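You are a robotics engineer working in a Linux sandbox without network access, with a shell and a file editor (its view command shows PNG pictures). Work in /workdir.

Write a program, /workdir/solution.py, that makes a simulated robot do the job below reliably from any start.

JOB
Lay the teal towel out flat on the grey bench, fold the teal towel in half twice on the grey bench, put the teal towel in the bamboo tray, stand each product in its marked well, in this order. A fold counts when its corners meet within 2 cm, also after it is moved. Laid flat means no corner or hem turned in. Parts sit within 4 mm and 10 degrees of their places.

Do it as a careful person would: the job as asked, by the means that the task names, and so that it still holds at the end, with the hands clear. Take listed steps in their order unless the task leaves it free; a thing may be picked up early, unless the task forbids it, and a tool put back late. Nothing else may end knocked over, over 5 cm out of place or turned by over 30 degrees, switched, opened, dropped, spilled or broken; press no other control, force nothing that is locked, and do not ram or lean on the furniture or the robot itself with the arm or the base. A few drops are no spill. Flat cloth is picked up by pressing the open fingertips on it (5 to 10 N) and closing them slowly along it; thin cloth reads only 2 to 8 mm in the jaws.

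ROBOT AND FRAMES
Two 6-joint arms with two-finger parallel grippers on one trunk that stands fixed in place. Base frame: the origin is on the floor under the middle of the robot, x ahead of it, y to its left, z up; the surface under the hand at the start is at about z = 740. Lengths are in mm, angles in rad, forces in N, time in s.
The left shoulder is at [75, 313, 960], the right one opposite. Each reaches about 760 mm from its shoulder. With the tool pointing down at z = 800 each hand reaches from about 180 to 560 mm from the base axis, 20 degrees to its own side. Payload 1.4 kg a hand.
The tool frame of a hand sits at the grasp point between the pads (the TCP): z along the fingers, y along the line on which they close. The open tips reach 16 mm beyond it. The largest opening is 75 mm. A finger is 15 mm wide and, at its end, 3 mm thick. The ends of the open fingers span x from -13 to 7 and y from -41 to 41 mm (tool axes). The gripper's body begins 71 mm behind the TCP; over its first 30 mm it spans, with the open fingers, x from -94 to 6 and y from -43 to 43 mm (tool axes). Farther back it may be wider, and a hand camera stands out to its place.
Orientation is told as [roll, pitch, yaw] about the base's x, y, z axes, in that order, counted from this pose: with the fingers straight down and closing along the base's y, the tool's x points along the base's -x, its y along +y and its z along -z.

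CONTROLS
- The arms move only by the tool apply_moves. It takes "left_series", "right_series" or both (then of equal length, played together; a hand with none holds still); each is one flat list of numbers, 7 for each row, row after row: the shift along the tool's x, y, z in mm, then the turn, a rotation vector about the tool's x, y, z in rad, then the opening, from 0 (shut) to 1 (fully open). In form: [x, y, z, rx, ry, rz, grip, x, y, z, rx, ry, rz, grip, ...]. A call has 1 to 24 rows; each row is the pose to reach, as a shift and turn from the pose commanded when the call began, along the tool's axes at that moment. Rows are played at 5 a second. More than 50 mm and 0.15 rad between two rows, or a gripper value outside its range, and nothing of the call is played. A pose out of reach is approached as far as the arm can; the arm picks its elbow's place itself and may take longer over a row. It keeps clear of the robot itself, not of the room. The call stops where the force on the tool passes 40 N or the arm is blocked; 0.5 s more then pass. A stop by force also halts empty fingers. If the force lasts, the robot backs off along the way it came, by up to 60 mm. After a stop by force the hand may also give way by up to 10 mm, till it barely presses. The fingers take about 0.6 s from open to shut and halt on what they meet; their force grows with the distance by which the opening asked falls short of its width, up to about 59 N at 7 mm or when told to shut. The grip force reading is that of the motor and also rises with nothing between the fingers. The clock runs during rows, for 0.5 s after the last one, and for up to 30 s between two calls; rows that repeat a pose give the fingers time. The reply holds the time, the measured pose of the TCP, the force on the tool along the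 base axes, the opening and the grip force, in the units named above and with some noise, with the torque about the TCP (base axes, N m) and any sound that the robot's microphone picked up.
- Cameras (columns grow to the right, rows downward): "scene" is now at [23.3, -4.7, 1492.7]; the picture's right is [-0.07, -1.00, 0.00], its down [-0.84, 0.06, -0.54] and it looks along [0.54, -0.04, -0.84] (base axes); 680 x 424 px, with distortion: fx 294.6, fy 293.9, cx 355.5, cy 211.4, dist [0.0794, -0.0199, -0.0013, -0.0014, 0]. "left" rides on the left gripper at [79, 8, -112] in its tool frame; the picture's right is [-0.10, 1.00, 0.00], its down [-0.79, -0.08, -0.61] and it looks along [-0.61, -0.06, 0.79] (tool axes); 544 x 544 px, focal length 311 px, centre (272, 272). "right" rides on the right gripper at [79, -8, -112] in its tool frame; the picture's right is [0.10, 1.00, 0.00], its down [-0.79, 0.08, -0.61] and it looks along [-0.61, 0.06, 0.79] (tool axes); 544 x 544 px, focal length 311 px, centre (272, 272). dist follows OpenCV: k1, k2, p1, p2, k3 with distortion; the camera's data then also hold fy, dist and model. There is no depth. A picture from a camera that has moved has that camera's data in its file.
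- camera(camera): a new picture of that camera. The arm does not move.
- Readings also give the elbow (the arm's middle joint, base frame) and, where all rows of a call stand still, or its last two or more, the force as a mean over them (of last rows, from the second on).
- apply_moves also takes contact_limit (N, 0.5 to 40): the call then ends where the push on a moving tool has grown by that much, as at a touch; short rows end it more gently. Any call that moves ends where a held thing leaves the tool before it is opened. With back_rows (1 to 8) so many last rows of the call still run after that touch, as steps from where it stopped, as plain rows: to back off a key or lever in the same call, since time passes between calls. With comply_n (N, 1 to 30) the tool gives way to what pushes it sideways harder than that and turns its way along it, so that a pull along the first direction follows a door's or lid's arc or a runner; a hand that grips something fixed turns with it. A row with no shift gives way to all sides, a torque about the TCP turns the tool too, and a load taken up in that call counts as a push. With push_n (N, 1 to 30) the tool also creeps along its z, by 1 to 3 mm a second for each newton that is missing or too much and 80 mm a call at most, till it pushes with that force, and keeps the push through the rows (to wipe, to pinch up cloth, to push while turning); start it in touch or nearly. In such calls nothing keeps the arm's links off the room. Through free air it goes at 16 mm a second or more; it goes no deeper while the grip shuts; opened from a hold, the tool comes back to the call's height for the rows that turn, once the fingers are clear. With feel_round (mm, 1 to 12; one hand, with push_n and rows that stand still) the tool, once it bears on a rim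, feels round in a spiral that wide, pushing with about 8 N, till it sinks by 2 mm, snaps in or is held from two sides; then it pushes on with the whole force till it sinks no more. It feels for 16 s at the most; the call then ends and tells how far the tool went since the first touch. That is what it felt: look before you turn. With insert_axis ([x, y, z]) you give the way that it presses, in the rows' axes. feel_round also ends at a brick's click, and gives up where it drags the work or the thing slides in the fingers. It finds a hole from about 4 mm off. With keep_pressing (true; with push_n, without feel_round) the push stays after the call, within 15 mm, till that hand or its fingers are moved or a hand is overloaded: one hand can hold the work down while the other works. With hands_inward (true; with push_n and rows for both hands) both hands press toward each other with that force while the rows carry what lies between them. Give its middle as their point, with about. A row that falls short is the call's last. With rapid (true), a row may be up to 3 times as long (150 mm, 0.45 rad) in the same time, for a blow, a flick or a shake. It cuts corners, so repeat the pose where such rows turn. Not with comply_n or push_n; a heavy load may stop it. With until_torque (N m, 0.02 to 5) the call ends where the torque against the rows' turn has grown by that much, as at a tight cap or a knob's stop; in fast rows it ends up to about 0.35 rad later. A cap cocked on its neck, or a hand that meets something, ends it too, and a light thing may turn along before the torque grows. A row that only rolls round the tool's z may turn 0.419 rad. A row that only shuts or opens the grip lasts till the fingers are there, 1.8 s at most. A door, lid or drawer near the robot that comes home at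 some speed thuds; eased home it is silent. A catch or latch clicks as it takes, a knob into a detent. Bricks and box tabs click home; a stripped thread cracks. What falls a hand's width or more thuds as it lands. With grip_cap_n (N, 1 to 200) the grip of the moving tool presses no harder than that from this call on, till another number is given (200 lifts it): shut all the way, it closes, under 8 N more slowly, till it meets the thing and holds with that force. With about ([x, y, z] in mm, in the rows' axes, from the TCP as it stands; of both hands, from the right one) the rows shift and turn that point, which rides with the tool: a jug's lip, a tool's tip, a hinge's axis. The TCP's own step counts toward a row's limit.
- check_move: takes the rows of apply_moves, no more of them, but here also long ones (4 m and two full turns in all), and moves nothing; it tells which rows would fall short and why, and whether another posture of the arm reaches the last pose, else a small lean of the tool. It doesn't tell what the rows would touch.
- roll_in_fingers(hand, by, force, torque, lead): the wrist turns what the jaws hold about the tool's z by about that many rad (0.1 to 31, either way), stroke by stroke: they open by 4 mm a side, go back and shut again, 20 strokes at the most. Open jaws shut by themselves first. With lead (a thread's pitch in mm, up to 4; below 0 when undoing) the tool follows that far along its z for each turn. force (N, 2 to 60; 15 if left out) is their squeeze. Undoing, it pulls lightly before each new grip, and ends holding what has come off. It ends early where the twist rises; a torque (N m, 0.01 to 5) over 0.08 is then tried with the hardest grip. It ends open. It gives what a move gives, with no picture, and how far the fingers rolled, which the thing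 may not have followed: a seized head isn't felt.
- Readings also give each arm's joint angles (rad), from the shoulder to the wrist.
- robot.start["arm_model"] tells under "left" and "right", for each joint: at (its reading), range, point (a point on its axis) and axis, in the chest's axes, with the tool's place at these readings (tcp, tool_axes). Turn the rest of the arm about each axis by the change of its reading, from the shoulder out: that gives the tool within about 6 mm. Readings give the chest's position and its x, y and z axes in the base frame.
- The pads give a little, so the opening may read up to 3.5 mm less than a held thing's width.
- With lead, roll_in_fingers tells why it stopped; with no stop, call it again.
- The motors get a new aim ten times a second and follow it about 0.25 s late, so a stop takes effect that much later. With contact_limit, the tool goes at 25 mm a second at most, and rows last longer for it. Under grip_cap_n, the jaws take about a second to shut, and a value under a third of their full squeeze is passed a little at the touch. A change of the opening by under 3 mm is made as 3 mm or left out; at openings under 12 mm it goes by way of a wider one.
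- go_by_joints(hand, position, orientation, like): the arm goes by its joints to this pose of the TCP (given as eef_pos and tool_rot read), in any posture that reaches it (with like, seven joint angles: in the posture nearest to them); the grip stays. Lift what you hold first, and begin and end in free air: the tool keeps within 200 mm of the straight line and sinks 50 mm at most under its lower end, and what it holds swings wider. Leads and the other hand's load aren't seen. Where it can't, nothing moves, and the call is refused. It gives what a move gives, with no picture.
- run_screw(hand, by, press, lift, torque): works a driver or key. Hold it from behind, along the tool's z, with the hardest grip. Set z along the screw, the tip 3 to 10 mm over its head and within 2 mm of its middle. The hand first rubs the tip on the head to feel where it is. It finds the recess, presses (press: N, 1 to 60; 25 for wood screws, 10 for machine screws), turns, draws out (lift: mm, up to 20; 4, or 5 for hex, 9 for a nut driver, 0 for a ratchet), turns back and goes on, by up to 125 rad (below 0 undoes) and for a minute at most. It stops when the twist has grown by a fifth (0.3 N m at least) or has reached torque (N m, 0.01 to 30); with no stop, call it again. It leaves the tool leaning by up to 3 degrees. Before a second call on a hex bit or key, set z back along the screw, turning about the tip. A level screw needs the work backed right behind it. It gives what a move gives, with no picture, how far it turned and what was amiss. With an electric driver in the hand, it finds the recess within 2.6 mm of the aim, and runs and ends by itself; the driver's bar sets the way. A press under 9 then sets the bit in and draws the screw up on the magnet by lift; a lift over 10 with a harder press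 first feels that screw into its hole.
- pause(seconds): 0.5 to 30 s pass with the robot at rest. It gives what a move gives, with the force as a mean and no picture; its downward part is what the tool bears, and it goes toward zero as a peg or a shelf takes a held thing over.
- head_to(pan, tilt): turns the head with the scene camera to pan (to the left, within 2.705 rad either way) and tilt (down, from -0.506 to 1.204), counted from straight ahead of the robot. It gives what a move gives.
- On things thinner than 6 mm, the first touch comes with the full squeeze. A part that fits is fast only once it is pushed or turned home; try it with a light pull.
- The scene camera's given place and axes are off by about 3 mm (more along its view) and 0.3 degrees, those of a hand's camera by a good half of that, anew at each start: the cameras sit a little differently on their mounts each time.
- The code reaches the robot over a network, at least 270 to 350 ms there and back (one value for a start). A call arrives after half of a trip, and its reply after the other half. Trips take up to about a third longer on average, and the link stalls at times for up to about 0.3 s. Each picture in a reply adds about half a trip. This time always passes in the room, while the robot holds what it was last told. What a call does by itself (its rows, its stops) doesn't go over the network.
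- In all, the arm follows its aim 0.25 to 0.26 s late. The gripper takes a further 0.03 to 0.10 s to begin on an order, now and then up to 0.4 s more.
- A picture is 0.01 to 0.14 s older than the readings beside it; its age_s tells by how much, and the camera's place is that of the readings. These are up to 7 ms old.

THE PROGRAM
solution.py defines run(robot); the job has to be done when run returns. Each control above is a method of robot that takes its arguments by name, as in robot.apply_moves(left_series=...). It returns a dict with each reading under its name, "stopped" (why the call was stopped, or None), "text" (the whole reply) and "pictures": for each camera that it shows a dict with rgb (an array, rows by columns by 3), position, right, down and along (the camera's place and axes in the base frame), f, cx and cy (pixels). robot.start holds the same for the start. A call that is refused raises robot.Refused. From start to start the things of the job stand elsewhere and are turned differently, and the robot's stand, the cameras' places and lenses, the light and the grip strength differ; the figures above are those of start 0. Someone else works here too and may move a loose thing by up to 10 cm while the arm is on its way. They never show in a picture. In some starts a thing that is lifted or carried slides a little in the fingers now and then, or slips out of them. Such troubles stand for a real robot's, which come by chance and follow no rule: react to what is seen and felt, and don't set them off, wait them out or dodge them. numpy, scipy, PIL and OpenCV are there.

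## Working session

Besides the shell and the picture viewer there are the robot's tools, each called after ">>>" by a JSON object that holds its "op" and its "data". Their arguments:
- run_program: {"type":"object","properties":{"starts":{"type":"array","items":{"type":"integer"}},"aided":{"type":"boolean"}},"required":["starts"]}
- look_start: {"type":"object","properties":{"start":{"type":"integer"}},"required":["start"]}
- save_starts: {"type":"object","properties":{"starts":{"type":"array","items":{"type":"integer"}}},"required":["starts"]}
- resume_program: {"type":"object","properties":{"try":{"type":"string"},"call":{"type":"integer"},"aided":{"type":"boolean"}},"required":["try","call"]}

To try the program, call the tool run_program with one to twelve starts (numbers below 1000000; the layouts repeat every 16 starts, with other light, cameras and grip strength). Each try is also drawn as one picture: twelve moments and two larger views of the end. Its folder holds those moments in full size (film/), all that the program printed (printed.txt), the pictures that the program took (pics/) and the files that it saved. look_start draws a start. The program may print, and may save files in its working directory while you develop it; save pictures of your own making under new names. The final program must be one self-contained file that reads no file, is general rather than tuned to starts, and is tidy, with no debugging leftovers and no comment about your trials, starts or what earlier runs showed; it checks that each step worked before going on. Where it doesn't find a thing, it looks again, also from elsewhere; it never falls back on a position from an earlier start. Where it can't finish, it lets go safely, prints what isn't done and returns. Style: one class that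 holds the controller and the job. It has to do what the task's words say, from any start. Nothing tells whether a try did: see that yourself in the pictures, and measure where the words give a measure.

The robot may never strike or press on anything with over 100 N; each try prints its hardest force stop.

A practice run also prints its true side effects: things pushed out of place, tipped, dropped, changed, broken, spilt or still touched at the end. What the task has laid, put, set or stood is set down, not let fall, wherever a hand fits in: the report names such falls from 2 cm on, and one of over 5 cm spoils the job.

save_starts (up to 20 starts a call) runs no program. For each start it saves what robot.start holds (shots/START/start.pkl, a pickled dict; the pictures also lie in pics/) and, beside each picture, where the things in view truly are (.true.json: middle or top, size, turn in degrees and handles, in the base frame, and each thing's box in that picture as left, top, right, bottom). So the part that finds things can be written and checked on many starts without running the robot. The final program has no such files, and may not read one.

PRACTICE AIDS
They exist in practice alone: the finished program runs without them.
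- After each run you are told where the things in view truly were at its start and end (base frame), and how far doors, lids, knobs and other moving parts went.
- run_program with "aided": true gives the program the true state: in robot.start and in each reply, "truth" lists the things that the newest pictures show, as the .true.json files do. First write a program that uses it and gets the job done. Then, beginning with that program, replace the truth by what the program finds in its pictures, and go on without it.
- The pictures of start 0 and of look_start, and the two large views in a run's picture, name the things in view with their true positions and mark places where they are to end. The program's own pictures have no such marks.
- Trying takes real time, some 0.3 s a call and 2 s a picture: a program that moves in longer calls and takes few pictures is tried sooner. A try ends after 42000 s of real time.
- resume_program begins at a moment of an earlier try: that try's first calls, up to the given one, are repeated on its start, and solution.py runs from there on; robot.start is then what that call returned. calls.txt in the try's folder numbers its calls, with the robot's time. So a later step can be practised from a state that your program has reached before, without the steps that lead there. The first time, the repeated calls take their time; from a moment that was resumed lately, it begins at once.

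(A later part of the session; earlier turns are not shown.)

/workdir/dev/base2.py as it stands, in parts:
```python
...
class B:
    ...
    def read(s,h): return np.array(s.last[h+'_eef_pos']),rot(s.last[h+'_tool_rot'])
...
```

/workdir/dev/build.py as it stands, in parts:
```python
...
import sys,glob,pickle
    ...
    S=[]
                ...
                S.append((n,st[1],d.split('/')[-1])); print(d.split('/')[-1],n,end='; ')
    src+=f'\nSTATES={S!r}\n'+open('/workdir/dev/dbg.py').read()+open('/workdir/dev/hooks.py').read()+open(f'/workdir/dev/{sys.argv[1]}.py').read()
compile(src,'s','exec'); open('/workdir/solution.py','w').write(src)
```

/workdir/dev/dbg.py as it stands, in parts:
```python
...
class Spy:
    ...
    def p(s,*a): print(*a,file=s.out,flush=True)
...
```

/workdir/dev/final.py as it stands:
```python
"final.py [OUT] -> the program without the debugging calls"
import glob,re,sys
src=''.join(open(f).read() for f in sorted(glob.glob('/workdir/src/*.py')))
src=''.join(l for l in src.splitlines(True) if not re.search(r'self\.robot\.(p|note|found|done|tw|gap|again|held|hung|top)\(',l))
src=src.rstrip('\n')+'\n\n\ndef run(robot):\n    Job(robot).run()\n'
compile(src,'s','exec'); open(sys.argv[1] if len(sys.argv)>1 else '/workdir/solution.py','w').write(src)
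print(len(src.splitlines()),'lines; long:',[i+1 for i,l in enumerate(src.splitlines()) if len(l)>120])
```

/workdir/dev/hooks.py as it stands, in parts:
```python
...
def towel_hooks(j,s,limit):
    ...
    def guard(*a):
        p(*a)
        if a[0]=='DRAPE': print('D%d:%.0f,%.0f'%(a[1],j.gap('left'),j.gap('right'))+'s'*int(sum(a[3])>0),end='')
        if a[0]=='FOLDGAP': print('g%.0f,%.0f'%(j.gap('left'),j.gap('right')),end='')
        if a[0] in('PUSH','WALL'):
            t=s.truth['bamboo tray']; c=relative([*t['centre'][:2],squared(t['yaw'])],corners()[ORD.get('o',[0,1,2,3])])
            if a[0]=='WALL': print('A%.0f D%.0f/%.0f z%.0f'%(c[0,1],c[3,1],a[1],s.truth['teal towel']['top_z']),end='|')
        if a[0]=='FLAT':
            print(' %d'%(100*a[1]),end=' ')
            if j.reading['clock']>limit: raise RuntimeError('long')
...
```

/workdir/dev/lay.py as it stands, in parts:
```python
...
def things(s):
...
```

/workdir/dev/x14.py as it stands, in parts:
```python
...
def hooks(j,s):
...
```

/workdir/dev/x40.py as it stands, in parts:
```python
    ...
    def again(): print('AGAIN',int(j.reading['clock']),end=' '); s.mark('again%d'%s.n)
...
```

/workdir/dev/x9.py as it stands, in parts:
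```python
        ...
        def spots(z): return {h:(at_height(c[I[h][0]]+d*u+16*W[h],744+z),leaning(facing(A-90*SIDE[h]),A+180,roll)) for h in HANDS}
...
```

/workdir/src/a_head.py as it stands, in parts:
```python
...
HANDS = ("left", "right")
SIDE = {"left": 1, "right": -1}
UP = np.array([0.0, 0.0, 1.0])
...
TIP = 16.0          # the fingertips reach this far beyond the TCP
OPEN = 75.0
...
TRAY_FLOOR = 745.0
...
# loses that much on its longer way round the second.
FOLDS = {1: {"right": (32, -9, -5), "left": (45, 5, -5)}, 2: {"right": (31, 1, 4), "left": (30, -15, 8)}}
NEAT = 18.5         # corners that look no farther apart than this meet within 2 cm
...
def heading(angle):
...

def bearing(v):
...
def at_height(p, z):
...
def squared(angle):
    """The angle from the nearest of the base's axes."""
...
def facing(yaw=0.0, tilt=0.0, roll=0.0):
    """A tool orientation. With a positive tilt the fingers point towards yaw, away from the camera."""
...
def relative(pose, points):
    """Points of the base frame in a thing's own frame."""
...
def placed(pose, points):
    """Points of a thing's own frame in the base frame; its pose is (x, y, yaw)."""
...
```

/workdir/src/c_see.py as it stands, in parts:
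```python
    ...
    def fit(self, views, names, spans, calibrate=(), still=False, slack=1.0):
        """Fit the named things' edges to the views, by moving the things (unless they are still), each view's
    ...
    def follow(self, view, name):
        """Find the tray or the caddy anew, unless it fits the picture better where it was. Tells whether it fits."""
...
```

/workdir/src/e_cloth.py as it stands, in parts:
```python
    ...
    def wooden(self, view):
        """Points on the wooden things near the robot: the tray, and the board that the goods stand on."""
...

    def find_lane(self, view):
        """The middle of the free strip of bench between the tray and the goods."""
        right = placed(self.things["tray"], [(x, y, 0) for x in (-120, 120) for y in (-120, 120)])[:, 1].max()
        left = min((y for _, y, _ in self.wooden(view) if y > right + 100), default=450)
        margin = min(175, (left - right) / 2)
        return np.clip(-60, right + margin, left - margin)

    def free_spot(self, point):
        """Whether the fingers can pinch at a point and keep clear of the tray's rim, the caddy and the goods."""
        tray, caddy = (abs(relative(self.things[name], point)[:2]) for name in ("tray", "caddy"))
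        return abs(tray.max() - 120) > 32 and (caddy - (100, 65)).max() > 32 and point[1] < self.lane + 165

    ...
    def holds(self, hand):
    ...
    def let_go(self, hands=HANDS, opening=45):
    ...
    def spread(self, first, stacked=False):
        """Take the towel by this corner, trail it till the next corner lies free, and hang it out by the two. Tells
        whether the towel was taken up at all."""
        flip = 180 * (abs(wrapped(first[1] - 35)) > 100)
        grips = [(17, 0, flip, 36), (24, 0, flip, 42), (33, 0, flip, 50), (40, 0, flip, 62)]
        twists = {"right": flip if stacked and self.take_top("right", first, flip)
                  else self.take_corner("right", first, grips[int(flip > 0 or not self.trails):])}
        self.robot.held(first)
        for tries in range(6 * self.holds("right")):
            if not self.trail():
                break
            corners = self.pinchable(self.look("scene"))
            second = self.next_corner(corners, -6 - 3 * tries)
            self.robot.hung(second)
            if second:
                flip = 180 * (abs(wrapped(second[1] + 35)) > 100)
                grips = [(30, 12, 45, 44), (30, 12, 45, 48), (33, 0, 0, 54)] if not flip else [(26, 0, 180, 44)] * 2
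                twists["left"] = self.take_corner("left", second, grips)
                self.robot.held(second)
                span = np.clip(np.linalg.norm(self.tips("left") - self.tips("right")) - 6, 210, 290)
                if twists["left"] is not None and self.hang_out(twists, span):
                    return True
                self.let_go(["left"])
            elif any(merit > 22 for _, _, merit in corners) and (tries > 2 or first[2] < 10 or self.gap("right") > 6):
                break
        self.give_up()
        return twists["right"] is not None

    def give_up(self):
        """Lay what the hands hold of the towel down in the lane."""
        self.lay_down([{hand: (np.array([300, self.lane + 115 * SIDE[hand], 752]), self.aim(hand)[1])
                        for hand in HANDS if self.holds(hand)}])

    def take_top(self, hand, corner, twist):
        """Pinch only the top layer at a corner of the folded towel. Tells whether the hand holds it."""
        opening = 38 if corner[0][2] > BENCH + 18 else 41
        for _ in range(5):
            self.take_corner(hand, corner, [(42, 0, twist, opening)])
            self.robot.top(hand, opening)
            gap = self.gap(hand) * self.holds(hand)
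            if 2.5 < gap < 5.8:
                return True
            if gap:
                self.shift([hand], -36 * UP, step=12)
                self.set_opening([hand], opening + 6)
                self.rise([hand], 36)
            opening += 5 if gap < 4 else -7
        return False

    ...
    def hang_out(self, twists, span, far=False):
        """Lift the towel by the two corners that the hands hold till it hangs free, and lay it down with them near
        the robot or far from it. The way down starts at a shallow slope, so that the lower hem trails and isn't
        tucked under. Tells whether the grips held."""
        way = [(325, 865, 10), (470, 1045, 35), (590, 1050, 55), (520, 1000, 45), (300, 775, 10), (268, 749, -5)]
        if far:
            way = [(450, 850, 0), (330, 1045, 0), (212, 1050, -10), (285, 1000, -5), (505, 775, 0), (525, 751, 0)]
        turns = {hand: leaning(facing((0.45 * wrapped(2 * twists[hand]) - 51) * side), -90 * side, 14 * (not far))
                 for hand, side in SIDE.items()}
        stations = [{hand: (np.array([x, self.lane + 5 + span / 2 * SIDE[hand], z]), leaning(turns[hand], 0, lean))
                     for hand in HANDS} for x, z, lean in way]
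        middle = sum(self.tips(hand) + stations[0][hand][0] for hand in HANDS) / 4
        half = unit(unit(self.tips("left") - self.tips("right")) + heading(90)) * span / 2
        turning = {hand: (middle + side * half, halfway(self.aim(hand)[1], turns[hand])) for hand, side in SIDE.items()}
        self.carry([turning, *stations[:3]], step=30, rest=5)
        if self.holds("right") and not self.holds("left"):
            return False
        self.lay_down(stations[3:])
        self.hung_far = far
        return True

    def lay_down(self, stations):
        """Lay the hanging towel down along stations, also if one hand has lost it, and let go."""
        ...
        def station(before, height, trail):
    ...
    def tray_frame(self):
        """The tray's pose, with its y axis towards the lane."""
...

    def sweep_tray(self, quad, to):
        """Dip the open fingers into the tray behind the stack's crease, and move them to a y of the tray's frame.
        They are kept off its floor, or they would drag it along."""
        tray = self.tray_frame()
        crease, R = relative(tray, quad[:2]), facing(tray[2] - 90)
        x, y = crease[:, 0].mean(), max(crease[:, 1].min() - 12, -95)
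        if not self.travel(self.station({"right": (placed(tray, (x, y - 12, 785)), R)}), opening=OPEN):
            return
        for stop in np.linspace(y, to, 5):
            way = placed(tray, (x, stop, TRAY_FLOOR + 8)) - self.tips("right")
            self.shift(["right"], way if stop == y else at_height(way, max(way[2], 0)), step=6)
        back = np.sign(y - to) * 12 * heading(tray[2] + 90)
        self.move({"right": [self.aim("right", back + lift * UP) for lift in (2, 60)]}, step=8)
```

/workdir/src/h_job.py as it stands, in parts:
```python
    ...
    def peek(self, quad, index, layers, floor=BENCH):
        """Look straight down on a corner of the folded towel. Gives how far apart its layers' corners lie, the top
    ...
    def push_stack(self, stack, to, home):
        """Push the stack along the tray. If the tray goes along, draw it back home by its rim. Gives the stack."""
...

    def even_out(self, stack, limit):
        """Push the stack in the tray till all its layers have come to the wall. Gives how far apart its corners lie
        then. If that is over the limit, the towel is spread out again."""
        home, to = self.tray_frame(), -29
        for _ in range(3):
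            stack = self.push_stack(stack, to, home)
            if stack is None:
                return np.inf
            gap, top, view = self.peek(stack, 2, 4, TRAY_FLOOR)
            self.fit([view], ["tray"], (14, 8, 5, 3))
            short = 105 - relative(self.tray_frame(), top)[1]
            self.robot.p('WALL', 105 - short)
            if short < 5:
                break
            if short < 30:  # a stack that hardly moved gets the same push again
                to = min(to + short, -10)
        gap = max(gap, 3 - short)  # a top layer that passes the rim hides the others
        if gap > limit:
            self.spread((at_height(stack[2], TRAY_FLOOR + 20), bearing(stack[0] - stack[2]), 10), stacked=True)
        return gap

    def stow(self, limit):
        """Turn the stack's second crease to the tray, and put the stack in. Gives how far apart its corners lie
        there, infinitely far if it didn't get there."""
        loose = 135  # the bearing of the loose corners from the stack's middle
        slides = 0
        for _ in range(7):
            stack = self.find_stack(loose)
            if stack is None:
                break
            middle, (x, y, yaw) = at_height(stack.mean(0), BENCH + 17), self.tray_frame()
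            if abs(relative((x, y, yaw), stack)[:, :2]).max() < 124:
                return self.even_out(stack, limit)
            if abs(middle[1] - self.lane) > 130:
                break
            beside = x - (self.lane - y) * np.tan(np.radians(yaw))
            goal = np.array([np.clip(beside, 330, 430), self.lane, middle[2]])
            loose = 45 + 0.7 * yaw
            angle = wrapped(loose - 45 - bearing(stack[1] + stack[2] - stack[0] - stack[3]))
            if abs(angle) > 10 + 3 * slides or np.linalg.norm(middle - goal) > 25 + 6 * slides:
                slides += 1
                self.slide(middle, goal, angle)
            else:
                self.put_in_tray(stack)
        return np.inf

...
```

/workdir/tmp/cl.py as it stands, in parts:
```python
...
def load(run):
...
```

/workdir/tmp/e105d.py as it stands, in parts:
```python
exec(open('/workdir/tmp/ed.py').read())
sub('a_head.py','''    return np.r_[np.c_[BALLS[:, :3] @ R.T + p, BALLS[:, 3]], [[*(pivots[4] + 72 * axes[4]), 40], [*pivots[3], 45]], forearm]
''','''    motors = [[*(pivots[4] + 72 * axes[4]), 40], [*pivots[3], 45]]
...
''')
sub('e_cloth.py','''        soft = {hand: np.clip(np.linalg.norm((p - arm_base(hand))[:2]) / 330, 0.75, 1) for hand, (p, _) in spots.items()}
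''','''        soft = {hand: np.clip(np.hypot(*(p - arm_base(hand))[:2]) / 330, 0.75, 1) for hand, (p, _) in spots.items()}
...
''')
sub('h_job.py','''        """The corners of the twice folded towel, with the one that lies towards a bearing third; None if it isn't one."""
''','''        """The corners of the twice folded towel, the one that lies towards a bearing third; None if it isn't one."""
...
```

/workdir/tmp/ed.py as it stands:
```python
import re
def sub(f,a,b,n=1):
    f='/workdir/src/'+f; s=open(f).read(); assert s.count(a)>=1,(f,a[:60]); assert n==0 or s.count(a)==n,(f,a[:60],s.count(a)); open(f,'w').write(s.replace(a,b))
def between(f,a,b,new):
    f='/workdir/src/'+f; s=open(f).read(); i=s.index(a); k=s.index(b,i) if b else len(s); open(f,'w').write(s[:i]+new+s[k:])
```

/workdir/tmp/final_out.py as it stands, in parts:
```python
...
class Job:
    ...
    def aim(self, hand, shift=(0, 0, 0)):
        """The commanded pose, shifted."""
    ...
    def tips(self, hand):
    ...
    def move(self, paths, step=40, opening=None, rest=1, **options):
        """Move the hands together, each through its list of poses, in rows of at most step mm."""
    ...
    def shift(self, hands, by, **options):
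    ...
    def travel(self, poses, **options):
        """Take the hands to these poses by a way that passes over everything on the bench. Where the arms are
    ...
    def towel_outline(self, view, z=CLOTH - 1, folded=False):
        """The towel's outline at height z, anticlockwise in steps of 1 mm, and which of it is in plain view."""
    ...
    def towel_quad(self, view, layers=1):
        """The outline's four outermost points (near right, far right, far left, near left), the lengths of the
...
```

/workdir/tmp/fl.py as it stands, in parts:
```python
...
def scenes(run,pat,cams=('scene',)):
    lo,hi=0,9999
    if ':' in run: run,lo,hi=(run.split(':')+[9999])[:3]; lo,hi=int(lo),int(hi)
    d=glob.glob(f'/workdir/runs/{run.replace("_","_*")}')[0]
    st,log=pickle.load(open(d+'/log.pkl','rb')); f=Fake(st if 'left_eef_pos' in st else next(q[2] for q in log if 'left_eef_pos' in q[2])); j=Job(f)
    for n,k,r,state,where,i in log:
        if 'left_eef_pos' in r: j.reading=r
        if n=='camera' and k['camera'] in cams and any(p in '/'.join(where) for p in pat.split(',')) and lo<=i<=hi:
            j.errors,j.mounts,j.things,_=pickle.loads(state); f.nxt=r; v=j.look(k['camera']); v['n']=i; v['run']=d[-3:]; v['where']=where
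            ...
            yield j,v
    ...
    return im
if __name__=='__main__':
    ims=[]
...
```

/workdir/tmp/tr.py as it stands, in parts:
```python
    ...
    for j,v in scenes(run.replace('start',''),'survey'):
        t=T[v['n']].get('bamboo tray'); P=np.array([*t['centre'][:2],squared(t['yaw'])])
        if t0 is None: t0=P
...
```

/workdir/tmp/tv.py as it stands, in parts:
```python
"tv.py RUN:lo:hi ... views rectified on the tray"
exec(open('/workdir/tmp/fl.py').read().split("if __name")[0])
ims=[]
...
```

View /workdir/tmp/a.png

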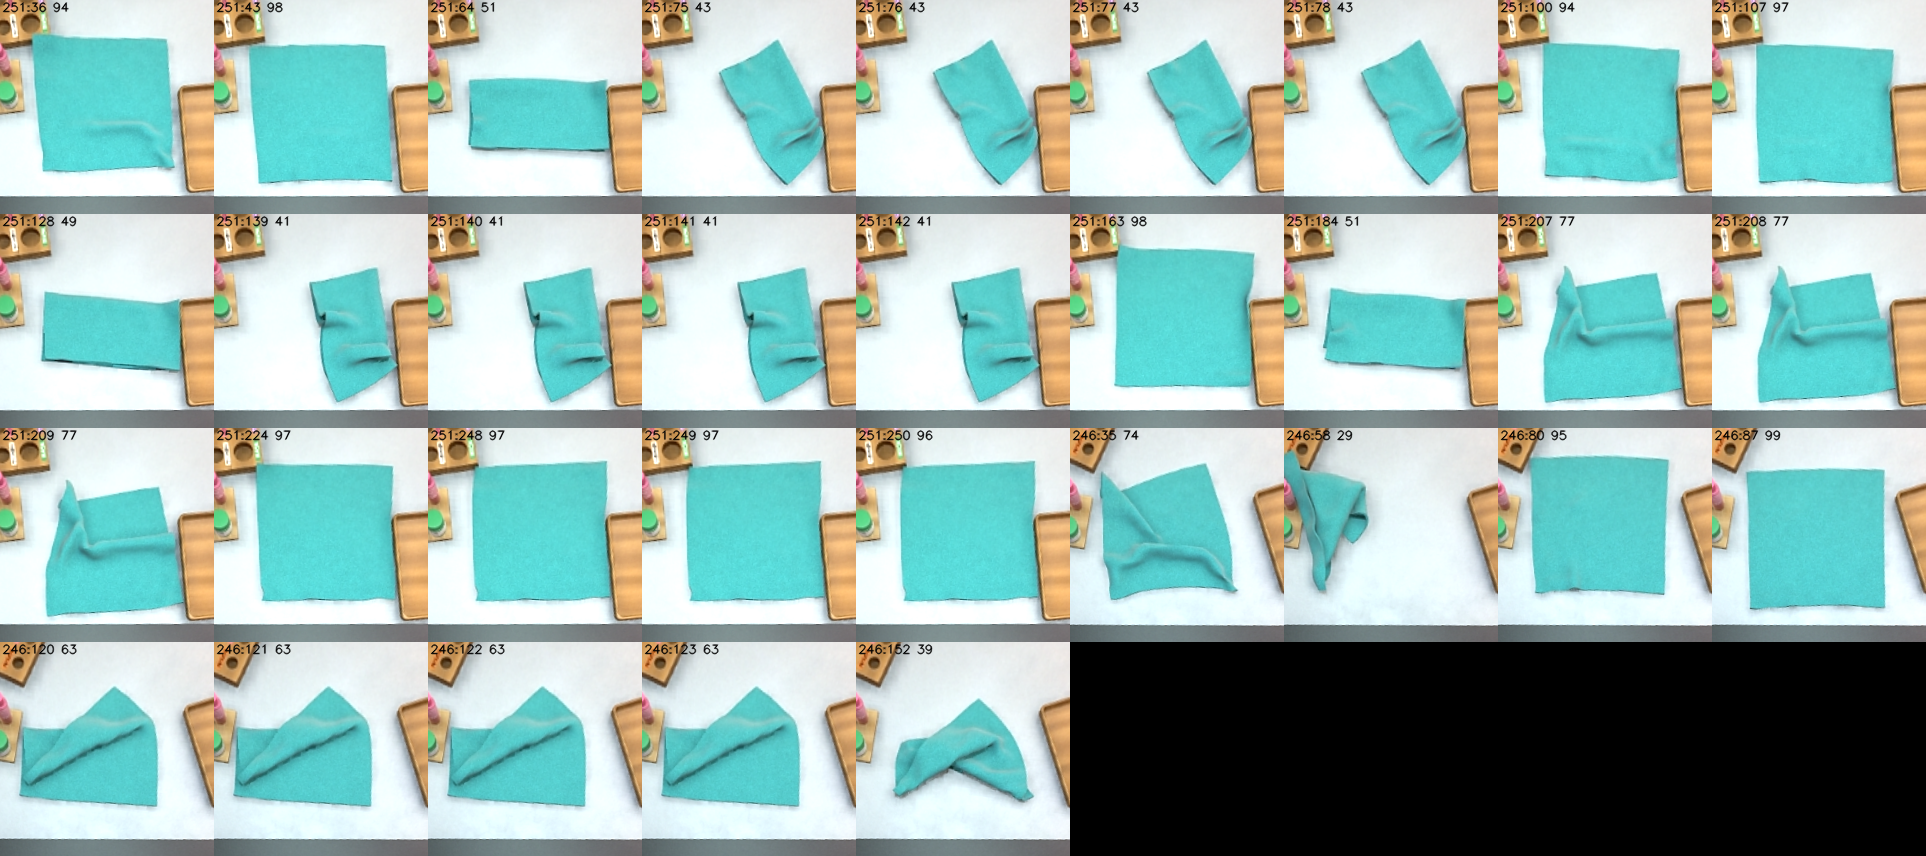

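```bash
cd /workdir; cat > tmp/th.py <<'E'
exec(open('/workdir/tmp/fl.py').read().split("if __name")[0])
END={244:([[418,-316,777],[418,-311,748],[416,-308,752],[415,-308,759]],(365,-434,-77)),245:([[485,-344,748],[487,-339,755],[491,-340,761],[494,-357,768]],(400,-438,-100)),246:([[441,-253,748],[449,-256,766],[445,-251,755],[436,-253,753]],(407,-379,-72)),248:([[377,-281,754],[373,-286,748],[383,-281,774],[372,-276,757]],(355,-404,-66)),249:([[437,-307,755],[430,-304,754],[428,-304,760],[431,-310,780]],(383,-418,-87)),250:([[438,-328,761],[449,-328,772],[442,-330,750],[437,-328,755]],(419,-454,-70)),251:([[401,-243,783],[397,-231,761],[397,-231,755],[393,-231,748]],(324,-349,-85)),252:([[552,-357,750],[552,-352,754],[552,-352,760],[549,-358,778]],(448,-420,-120)),253:([[454,-180,748],[448,-176,755],[455,-177,762],[452,-184,775]],(360,-261,-110)),254:([[494,-333,748],[500,-327,754],[501,-322,773],[500,-333,771]],(447,-448,-80)),255:([[406,-335,748],[411,-329,753],[410,-311,754],[408,-320,767]],(351,-433,-81))}
for pre in sys.argv[1:]:
  for d in sorted(glob.glob('/workdir/runs/'+pre+'*')):
    run=d.split('/')[-1]; out=[]
    st,log=pickle.load(open(d+'/log.pkl','rb')); T={i:{t['name']:t for t in r.get('truth',[])} for n,k,r,_,_,i in log}; del log
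    for j,v in scenes(run.replace('start',''),'survey'):
        if 'tray' not in j.things or j.products: continue
        q=relative(j.tray_frame(),j.towel_quad(v,4)[0])
        if abs(q[:,:2]).max()>170: continue
        j.follow(v,'tray'); o=relative(j.tray_frame(),j.towel_outline(v,752)[0]); q=relative(j.tray_frame(),j.towel_quad(v,4)[0]); q=np.roll(q,2-(q@heading(45)).argmax(),0)
        x=(q[1,0]+q[2,0])/2; s=o[abs(o[:,0]-x+25)<8,1]; txt='%d..%d'%(s.min(),s.max())
        t=T[v['n']].get('bamboo tray')
        if t: c=relative([*t['centre'][:2],squared(t['yaw'])],v['c']); txt+=' '+str(c[np.argsort(c[:,2]),1].round().astype(int))
        if txt not in out: out.append(txt)
    if pre=='106': c,P=END[int(run[-3:])]; c=relative([*P[:2],squared(P[2])],np.array(c,float)); out.append(str(c[np.argsort(c[:,2]),1].round().astype(int)))
    if out: print(run[-3:],' | '.join(out))
E
python3 tmp/th.py 106 104 096
```

```text
244 -86..80 | -49..109 | -46..109 | -42..109 | [108 111 112 103]
245 -81..85 | -47..109 | -46..109 | [107 113 112  96]
246 -87..81 | -56..108 | -46..108 | [109 111 110 104]
248 -88..82 | -51..109 | -52..109 | [100 103 110 101]
249 -74..89 | -46..109 | -40..110 | [111 108 111 105]
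250 -81..84 | -51..107 | -44..107 | [109 112 112 108]
251 -97..74 | -57..110 | -42..111 | -40..111 | [112 111 111  99]
252 -67..97 | -31..110 | [107 111 111 104]
253 -67..98 | -47..111 | [108 110 111 104]
254 -95..76 | -54..106 | -53..107 | -48..108 | -48..109 | [105 110 104 115]
255 -80..88 | -61..109 | -57..109 | [ 88  93 111 103]
235 -91..72 [72 71 75 57] | -44..109 [112 111 112 104]
236 -81..79 [73 78 81 60] | -38..111 [108 111 111  95] | -31..110 [111 111 111 101]
238 -87..80 [75 81 87 72] | -56..107 [102 108 112  98] | -51..108 [105 111 112 102] | -49..107 [105 111 112 100] | -49..108 [105 111 112 100]
239 -86..84 [72 79 86 69] | -64..104 [ 93 100 107  90] | -46..109 [105 111 112 105]
240 -75..94 [81 85 97 79] | -65..105 [ 91  96 108  87] | -56..109 [ 99 103 110  91] | -39..109 [108 111 112 105] | -38..109 [108 111 112 105]
241 -105..67 [61 65 70 50] | -85..79 [71 74 80 60] | -19..108 [111 103 110 117]
242 -90..76 [67 74 77 57] | -83..80 [70 78 81 62]
243 -72..90 [82 87 92 76] | -51..110 [103 108 111  95] | -41..110 [109 112 112 103] | -40..110 [109 112 112 103]
247 -83..80 [79 81 86 71] | -53..108 [108 110 112 100] | -43..109 [110 112 112 108]
222 -93..79 [75 79 83 64] | -68..100 [ 95  99 103  84]
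223 -84..86 [71 82 89 77] | -69..99 [ 84  95 103  89]
224 -75..89 [77 80 92 80] | -58..106 [ 94  97 109  96]
225 -89..83 [66 70 87 72] | -54..108 [ 98 102 111 103]
227 -84..81 [68 69 84 64] | -48..110 [ 99 101 113  97]
228 -88..80 [63 70 85 73] | -55..108 [ 92  98 112 104]
229 -85..86 [58 71 87 76] | -40..110 [ 99 112 106 116]
230 -76..88 [86 91 92 78] | -43..109 [110 113 113 111]
232 -86..89 [79 82 94 74] | -51..108 [104 107 111 102]
233 -91..82 [67 75 82 61] | -52..109 [104 111 112 100]
```

```bash
cd /workdir; sed -i "s/txt='%d..%d'%(s.min(),s.max())/txt='L%d q%d'%(np.ptp(s),np.linalg.norm(q[2]-q[1]))/" tmp/th.py; python3 tmp/th.py 106 104 096 | sed 's/^\(...\) [^|]*|/\1/'
```

```text
244 L159 q149 | L156 q148 | L152 q147 | [108 111 112 103]
245 L156 q145 | L155 q146 | L156 q149 | [107 113 112  96]
246 L164 q157 | L154 q147 | L155 q147 | [109 111 110 104]
248 L161 q155 | [100 103 110 101]
249 L156 q149 | L151 q143 | [111 108 111 105]
250 L158 q148 | L151 q135 | L151 q134 | [109 112 112 108]
251 L168 q162 | L153 q146 | L151 q143 | L151 q144 | [112 111 111  99]
252 L141 q133 | [107 111 111 104]
253 L158 q148 | L159 q148 | L158 q146 | L158 q147 | [108 110 111 104]
254 L161 q153 | L160 q155 | L157 q151 | [105 110 104 115]
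255 L170 q164 | L166 q162 | [ 88  93 111 103]
235 L154 q134 [112 111 112 104]
236 L149 q140 [108 111 111  95] | L141 q129 [111 111 111 101] | L142 q129 [111 111 111 101]
238 L163 q156 [102 108 112  98] | L159 q152 [105 111 112 102] | L157 q150 [105 111 112 100] | L157 q151 [105 111 112 100]
239 L169 q163 [ 93 100 107  90] | L155 q149 [105 111 112 105] | L155 q148 [105 111 112 105]
240 L170 q163 [ 91  96 108  87] | L165 q157 [ 99 103 110  91] | L148 q133 [108 111 112 105] | L148 q132 [108 111 112 105]
241 L164 q159 [71 74 80 60] | L128 q116 [111 103 110 117]
242 L164 q159 [70 78 81 62]
243 L162 q154 [103 108 111  95] | L151 q144 [109 112 112 103] | L151 q143 [109 112 112 103]
247 L161 q155 [108 110 112 100] | L152 q144 [110 112 112 108]
222 L168 q160 [ 95  99 103  84]
223 L169 q162 [ 84  95 103  89]
224 L165 q161 [ 94  97 109  96]
225 L162 q158 [ 98 102 111 103]
227 L158 q155 [ 99 101 113  97]
228 L163 q157 [ 92  98 112 104]
229 L150 q139 [ 99 112 106 116]
230 L152 q138 [110 113 113 111]
232 L160 q154 [104 107 111 102]
233 L161 q150 [104 111 112 100]
```

```bash
cd /workdir; cat > tmp/e107.py <<'E'
exec(open('/workdir/tmp/ed.py').read())
sub('a_head.py','2: {"right": (31, 1, 4), "left": (30, -15, 8)}','2: {"right": (33, 1, 4), "left": (33, -15, 8)}')
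between('e_cloth.py','    def find_lane(','    def free_spot(','''    def find_lane(self, view):
        """The middle of the free strip of bench between the tray and the goods, if possible clear of the caddy."""
        right = placed(self.things["tray"], [(x, y, 0) for x in (-120, 120) for y in (-120, 120)])[:, 1].max()
        left, far_left = (min((y for x, y, _ in self.wooden(view) if y > right + 100 and x < reach), default=450)
                          for reach in (510, 565))
        margin = min(175, (left - right) / 2)
        return np.clip(min(-60, far_left - 175), right + margin, left - margin)

''')
between('e_cloth.py','    def give_up(','    def take_top(','''    def give_up(self):
        """Lay what the hands hold of the towel down in the lane. The left hand alone keeps it clear of the goods."""
        way = [{hand: np.array([300, self.lane + 115 * SIDE[hand], 752]) for hand in HANDS if self.holds(hand)}]
        if list(way[0]) == ["left"]:
            self.let_go(["right"])
            x, _, z = self.tips("left")
            way = [{"left": np.array([min(x, 480), self.lane, z])}, {"left": np.array([300, self.lane, 752])}]
        self.lay_down([{hand: (tips, self.aim(hand)[1]) for hand, tips in spots.items()} for spots in way])

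''')
sub('e_cloth.py','''        if self.holds("right") and not self.holds("left"):
            return False
''','''        if not all(map(self.holds, HANDS)):
            return False
''')
sub('e_cloth.py','''                    return True
                self.let_go(["left"])
''','''                    return True
                if not self.holds("right"):
                    break
                self.let_go(["left"])
''')
between('e_cloth.py','    def sweep_tray(',None,'''    def sweep_tray(self, quad, to):
        """Dip the open fingers into the tray behind the stack's crease, and move them to a y of the tray's frame.
        They feel for its floor and keep just above it: on it they would drag the tray, higher they roll the crease."""
        tray = self.tray_frame()
        crease, R = relative(tray, quad[:2]), facing(tray[2] - 90)
        x, y = crease[:, 0].mean(), max(crease[:, 1].min() - 12, -95)
        if not self.travel(self.station({"right": (placed(tray, (x, y - 12, 785)), R)}), opening=OPEN):
            return
        self.shift(["right"], placed(tray, (x, y, TRAY_FLOOR - 6)) - self.tips("right"), step=6)
        z = np.clip(self.tips("right")[2], TRAY_FLOOR - 3, TRAY_FLOOR + 3) + 5
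        self.shift(["right"], (z + 2.5 + TIP - self.aim("right")[0][2]) * UP)
        for stop in np.linspace(y, to, 6)[1:]:
            self.shift(["right"], (placed(tray, (x, stop, z)) - self.tips("right")) * (1, 1, 0.7), step=6)
        back = np.sign(y - to) * 12 * heading(tray[2] + 90)
        self.move({"right": [self.aim("right", back + lift * UP) for lift in (5, 60)]}, step=8)
''')
between('h_job.py','    def even_out(','    def stow(','''    def even_out(self, stack, limit):
        """Push the stack in the tray till all its layers have come to the wall. Gives how far apart its corners lie
        then. If that is over the limit, the towel is spread out again."""
        home, to, needed = self.tray_frame(), -29, np.inf
        for _ in range(4):
            stack = self.push_stack(stack, to, home)
            if stack is None:
                return np.inf
            gap, top, view = self.peek(stack, 2, 4, TRAY_FLOOR)
            self.fit([view], ["tray"], (14, 8, 5, 3))
            short = 105 - relative(self.tray_frame(), top)[1]
            # The lowest corner is hidden if the top layer passes the rim, or if it lags and makes the stack longer.
            lag = np.linalg.norm(stack[2] - stack[1]) - 147
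            self.robot.p('WALL', 105 - short, lag)
            gap, before, needed = max(gap, 3 - short, 1.3 * lag), needed, max(short, lag)
            if needed < 5.5 or short < -6 or needed > before - 1 and gap <= limit:
                break
            if short < 30:  # a stack that hardly moved gets the same push again
                to = min(to + needed, -10)
        if gap > limit:
            self.spread((at_height(stack[2], TRAY_FLOOR + 20), bearing(stack[0] - stack[2]), 10), stacked=True)
        return gap

''')
E
python3 tmp/e107.py; grep -n "hang_out" src/*.py; cat > tmp/lane.py <<'E'
exec(open('/workdir/tmp/fl.py').read().split("if __name")[0])
seen=set()
for d in sorted(glob.glob('/workdir/runs/10[46]*')+glob.glob('/workdir/runs/096*')):
    run=d.split('/')[-1]; L=int(run[-3:])%16
    if L in seen: continue
    seen.add(L)
    for j,v in scenes(run.replace('start','')+':5:20','survey'):
        right=placed(j.things["tray"],[(x,y,0) for x in(-120,120) for y in(-120,120)])[:,1].max(); w=j.wooden(v); w=w[w[:,1]>right+100]
        left=w[:,1].min(); m=min(175,(left-right)/2)
        print(L,'old',round(np.clip(-60,right+m,left-m)),'new',round(j.find_lane(v)),'right',round(right),'left',w[w[:,0]<510,1].min(),w[w[:,1].argmin(),:2]); break
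E
python3 tmp/lane.py
```

```text
src/e_cloth.py:170:                if twists["left"] is not None and self.hang_out(twists, span):
src/e_cloth.py:215:                and self.hang_out(dict.fromkeys(HANDS, 45), 245)):
src/e_cloth.py:218:    def hang_out(self, twists, span, far=False):
src/e_cloth.py:286:        if not self.hang_out(twists, TOWEL - 46 - sum(map(np.linalg.norm, shifts.values())), far):
14 old -60 new -60 right -309 left 168.0 [476. 168.]
15 old -60 new -60 right -292 left 152.0 [462. 152.]
0 old -60 new -60 right -258 left 164.0 [416. 164.]
1 old -41 new -41 right -216 left 148.0 [438. 148.]
2 old -35 new -35 right -208 left 138.0 [444. 138.]
3 old -106 new -95 right -270 left 174.0 [562.  58.]
4 old -60 new -60 right -290 left 124.0 [442. 124.]
5 old -60 new -60 right -298 left 122.0 [462. 122.]
6 old -56 new -56 right -231 left 150.0 [562. 124.]
7 old -60 new -60 right -287 left 118.0 [448. 118.]
8 old -60 new -60 right -245 left 156.0 [442. 156.]
9 old -120 new -118 right -293 left 106.0 [536.  52.]
10 old -60 new -60 right -300 left 144.0 [426. 144.]
11 old -71 new -44 right -219 left 146.0 [548.  76.]
12 old -77 new -77 right -257 left 98.0 [442.  98.]
13 old 69 new 69 right -106 left 248.0 [438. 248.]
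```

```bash
cd /workdir; A=0 S=2.6 W=10 python3 tmp/fl.py overlook/lay_flat 106_253:30 106_244:30 106_250:130 106_248:30
```

```text
44
```

View /workdir/tmp/a.png

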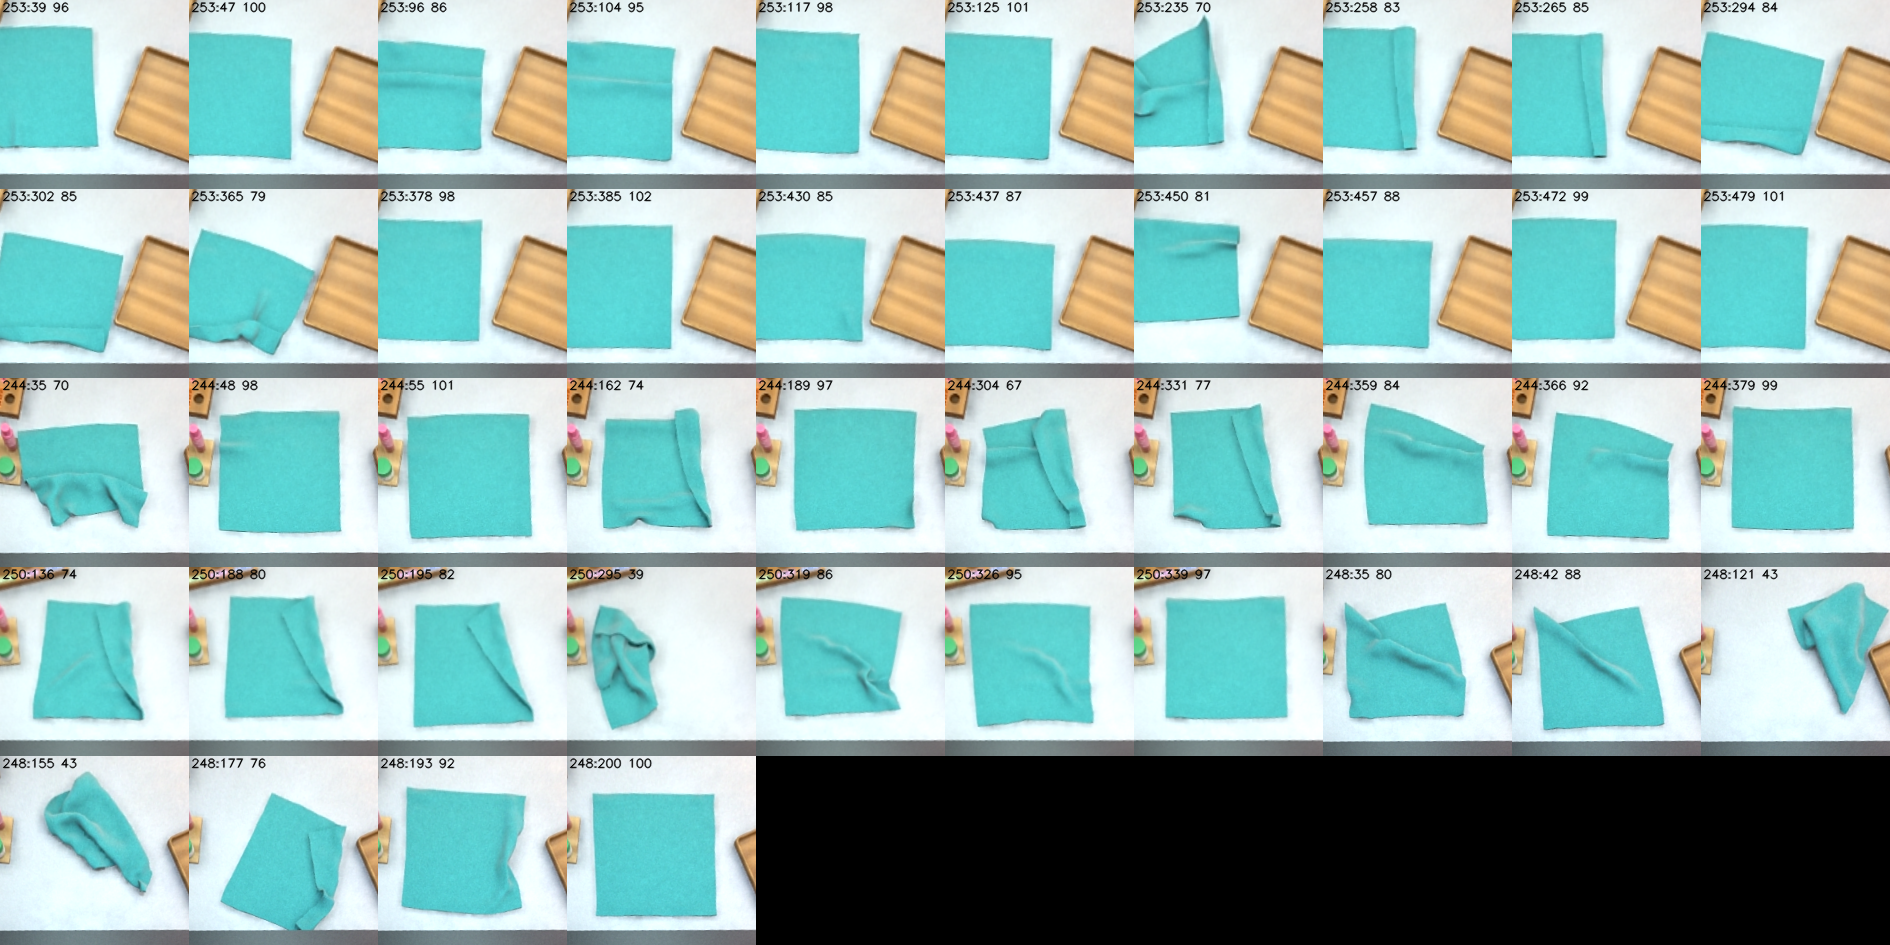

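```bash
cd /workdir; python3 - <<'E'
s=open('dev/hooks.py').read()
s=s.replace("""print('A%.0f D%.0f/%.0f z%.0f'%(c[0,1],c[3,1],a[1],s.truth['teal towel']['top_z']),end='|')""","""print('A%.0f D%.0f/%.0f lag%.0f z%.0f'%(c[0,1],c[3,1],a[1],a[2],c[3,2]),end='|')
        if a[0]=='BACK': print('BACK%.0f'%a[1],end=' ')""")
open('dev/hooks.py','w').write(s)
E
cat dev/x32.py; python3 dev/build.py x32; python3 dev/final.py tmp/final_out.py
```

```text
def main(j,s):
    towel_hooks(j,s,700)
    j.calibrate(); s.mark('cal')
    print(j.do_towel(),int(j.reading['clock']),end=' '); s.mark('stowed')
1997 lines; long: []
```

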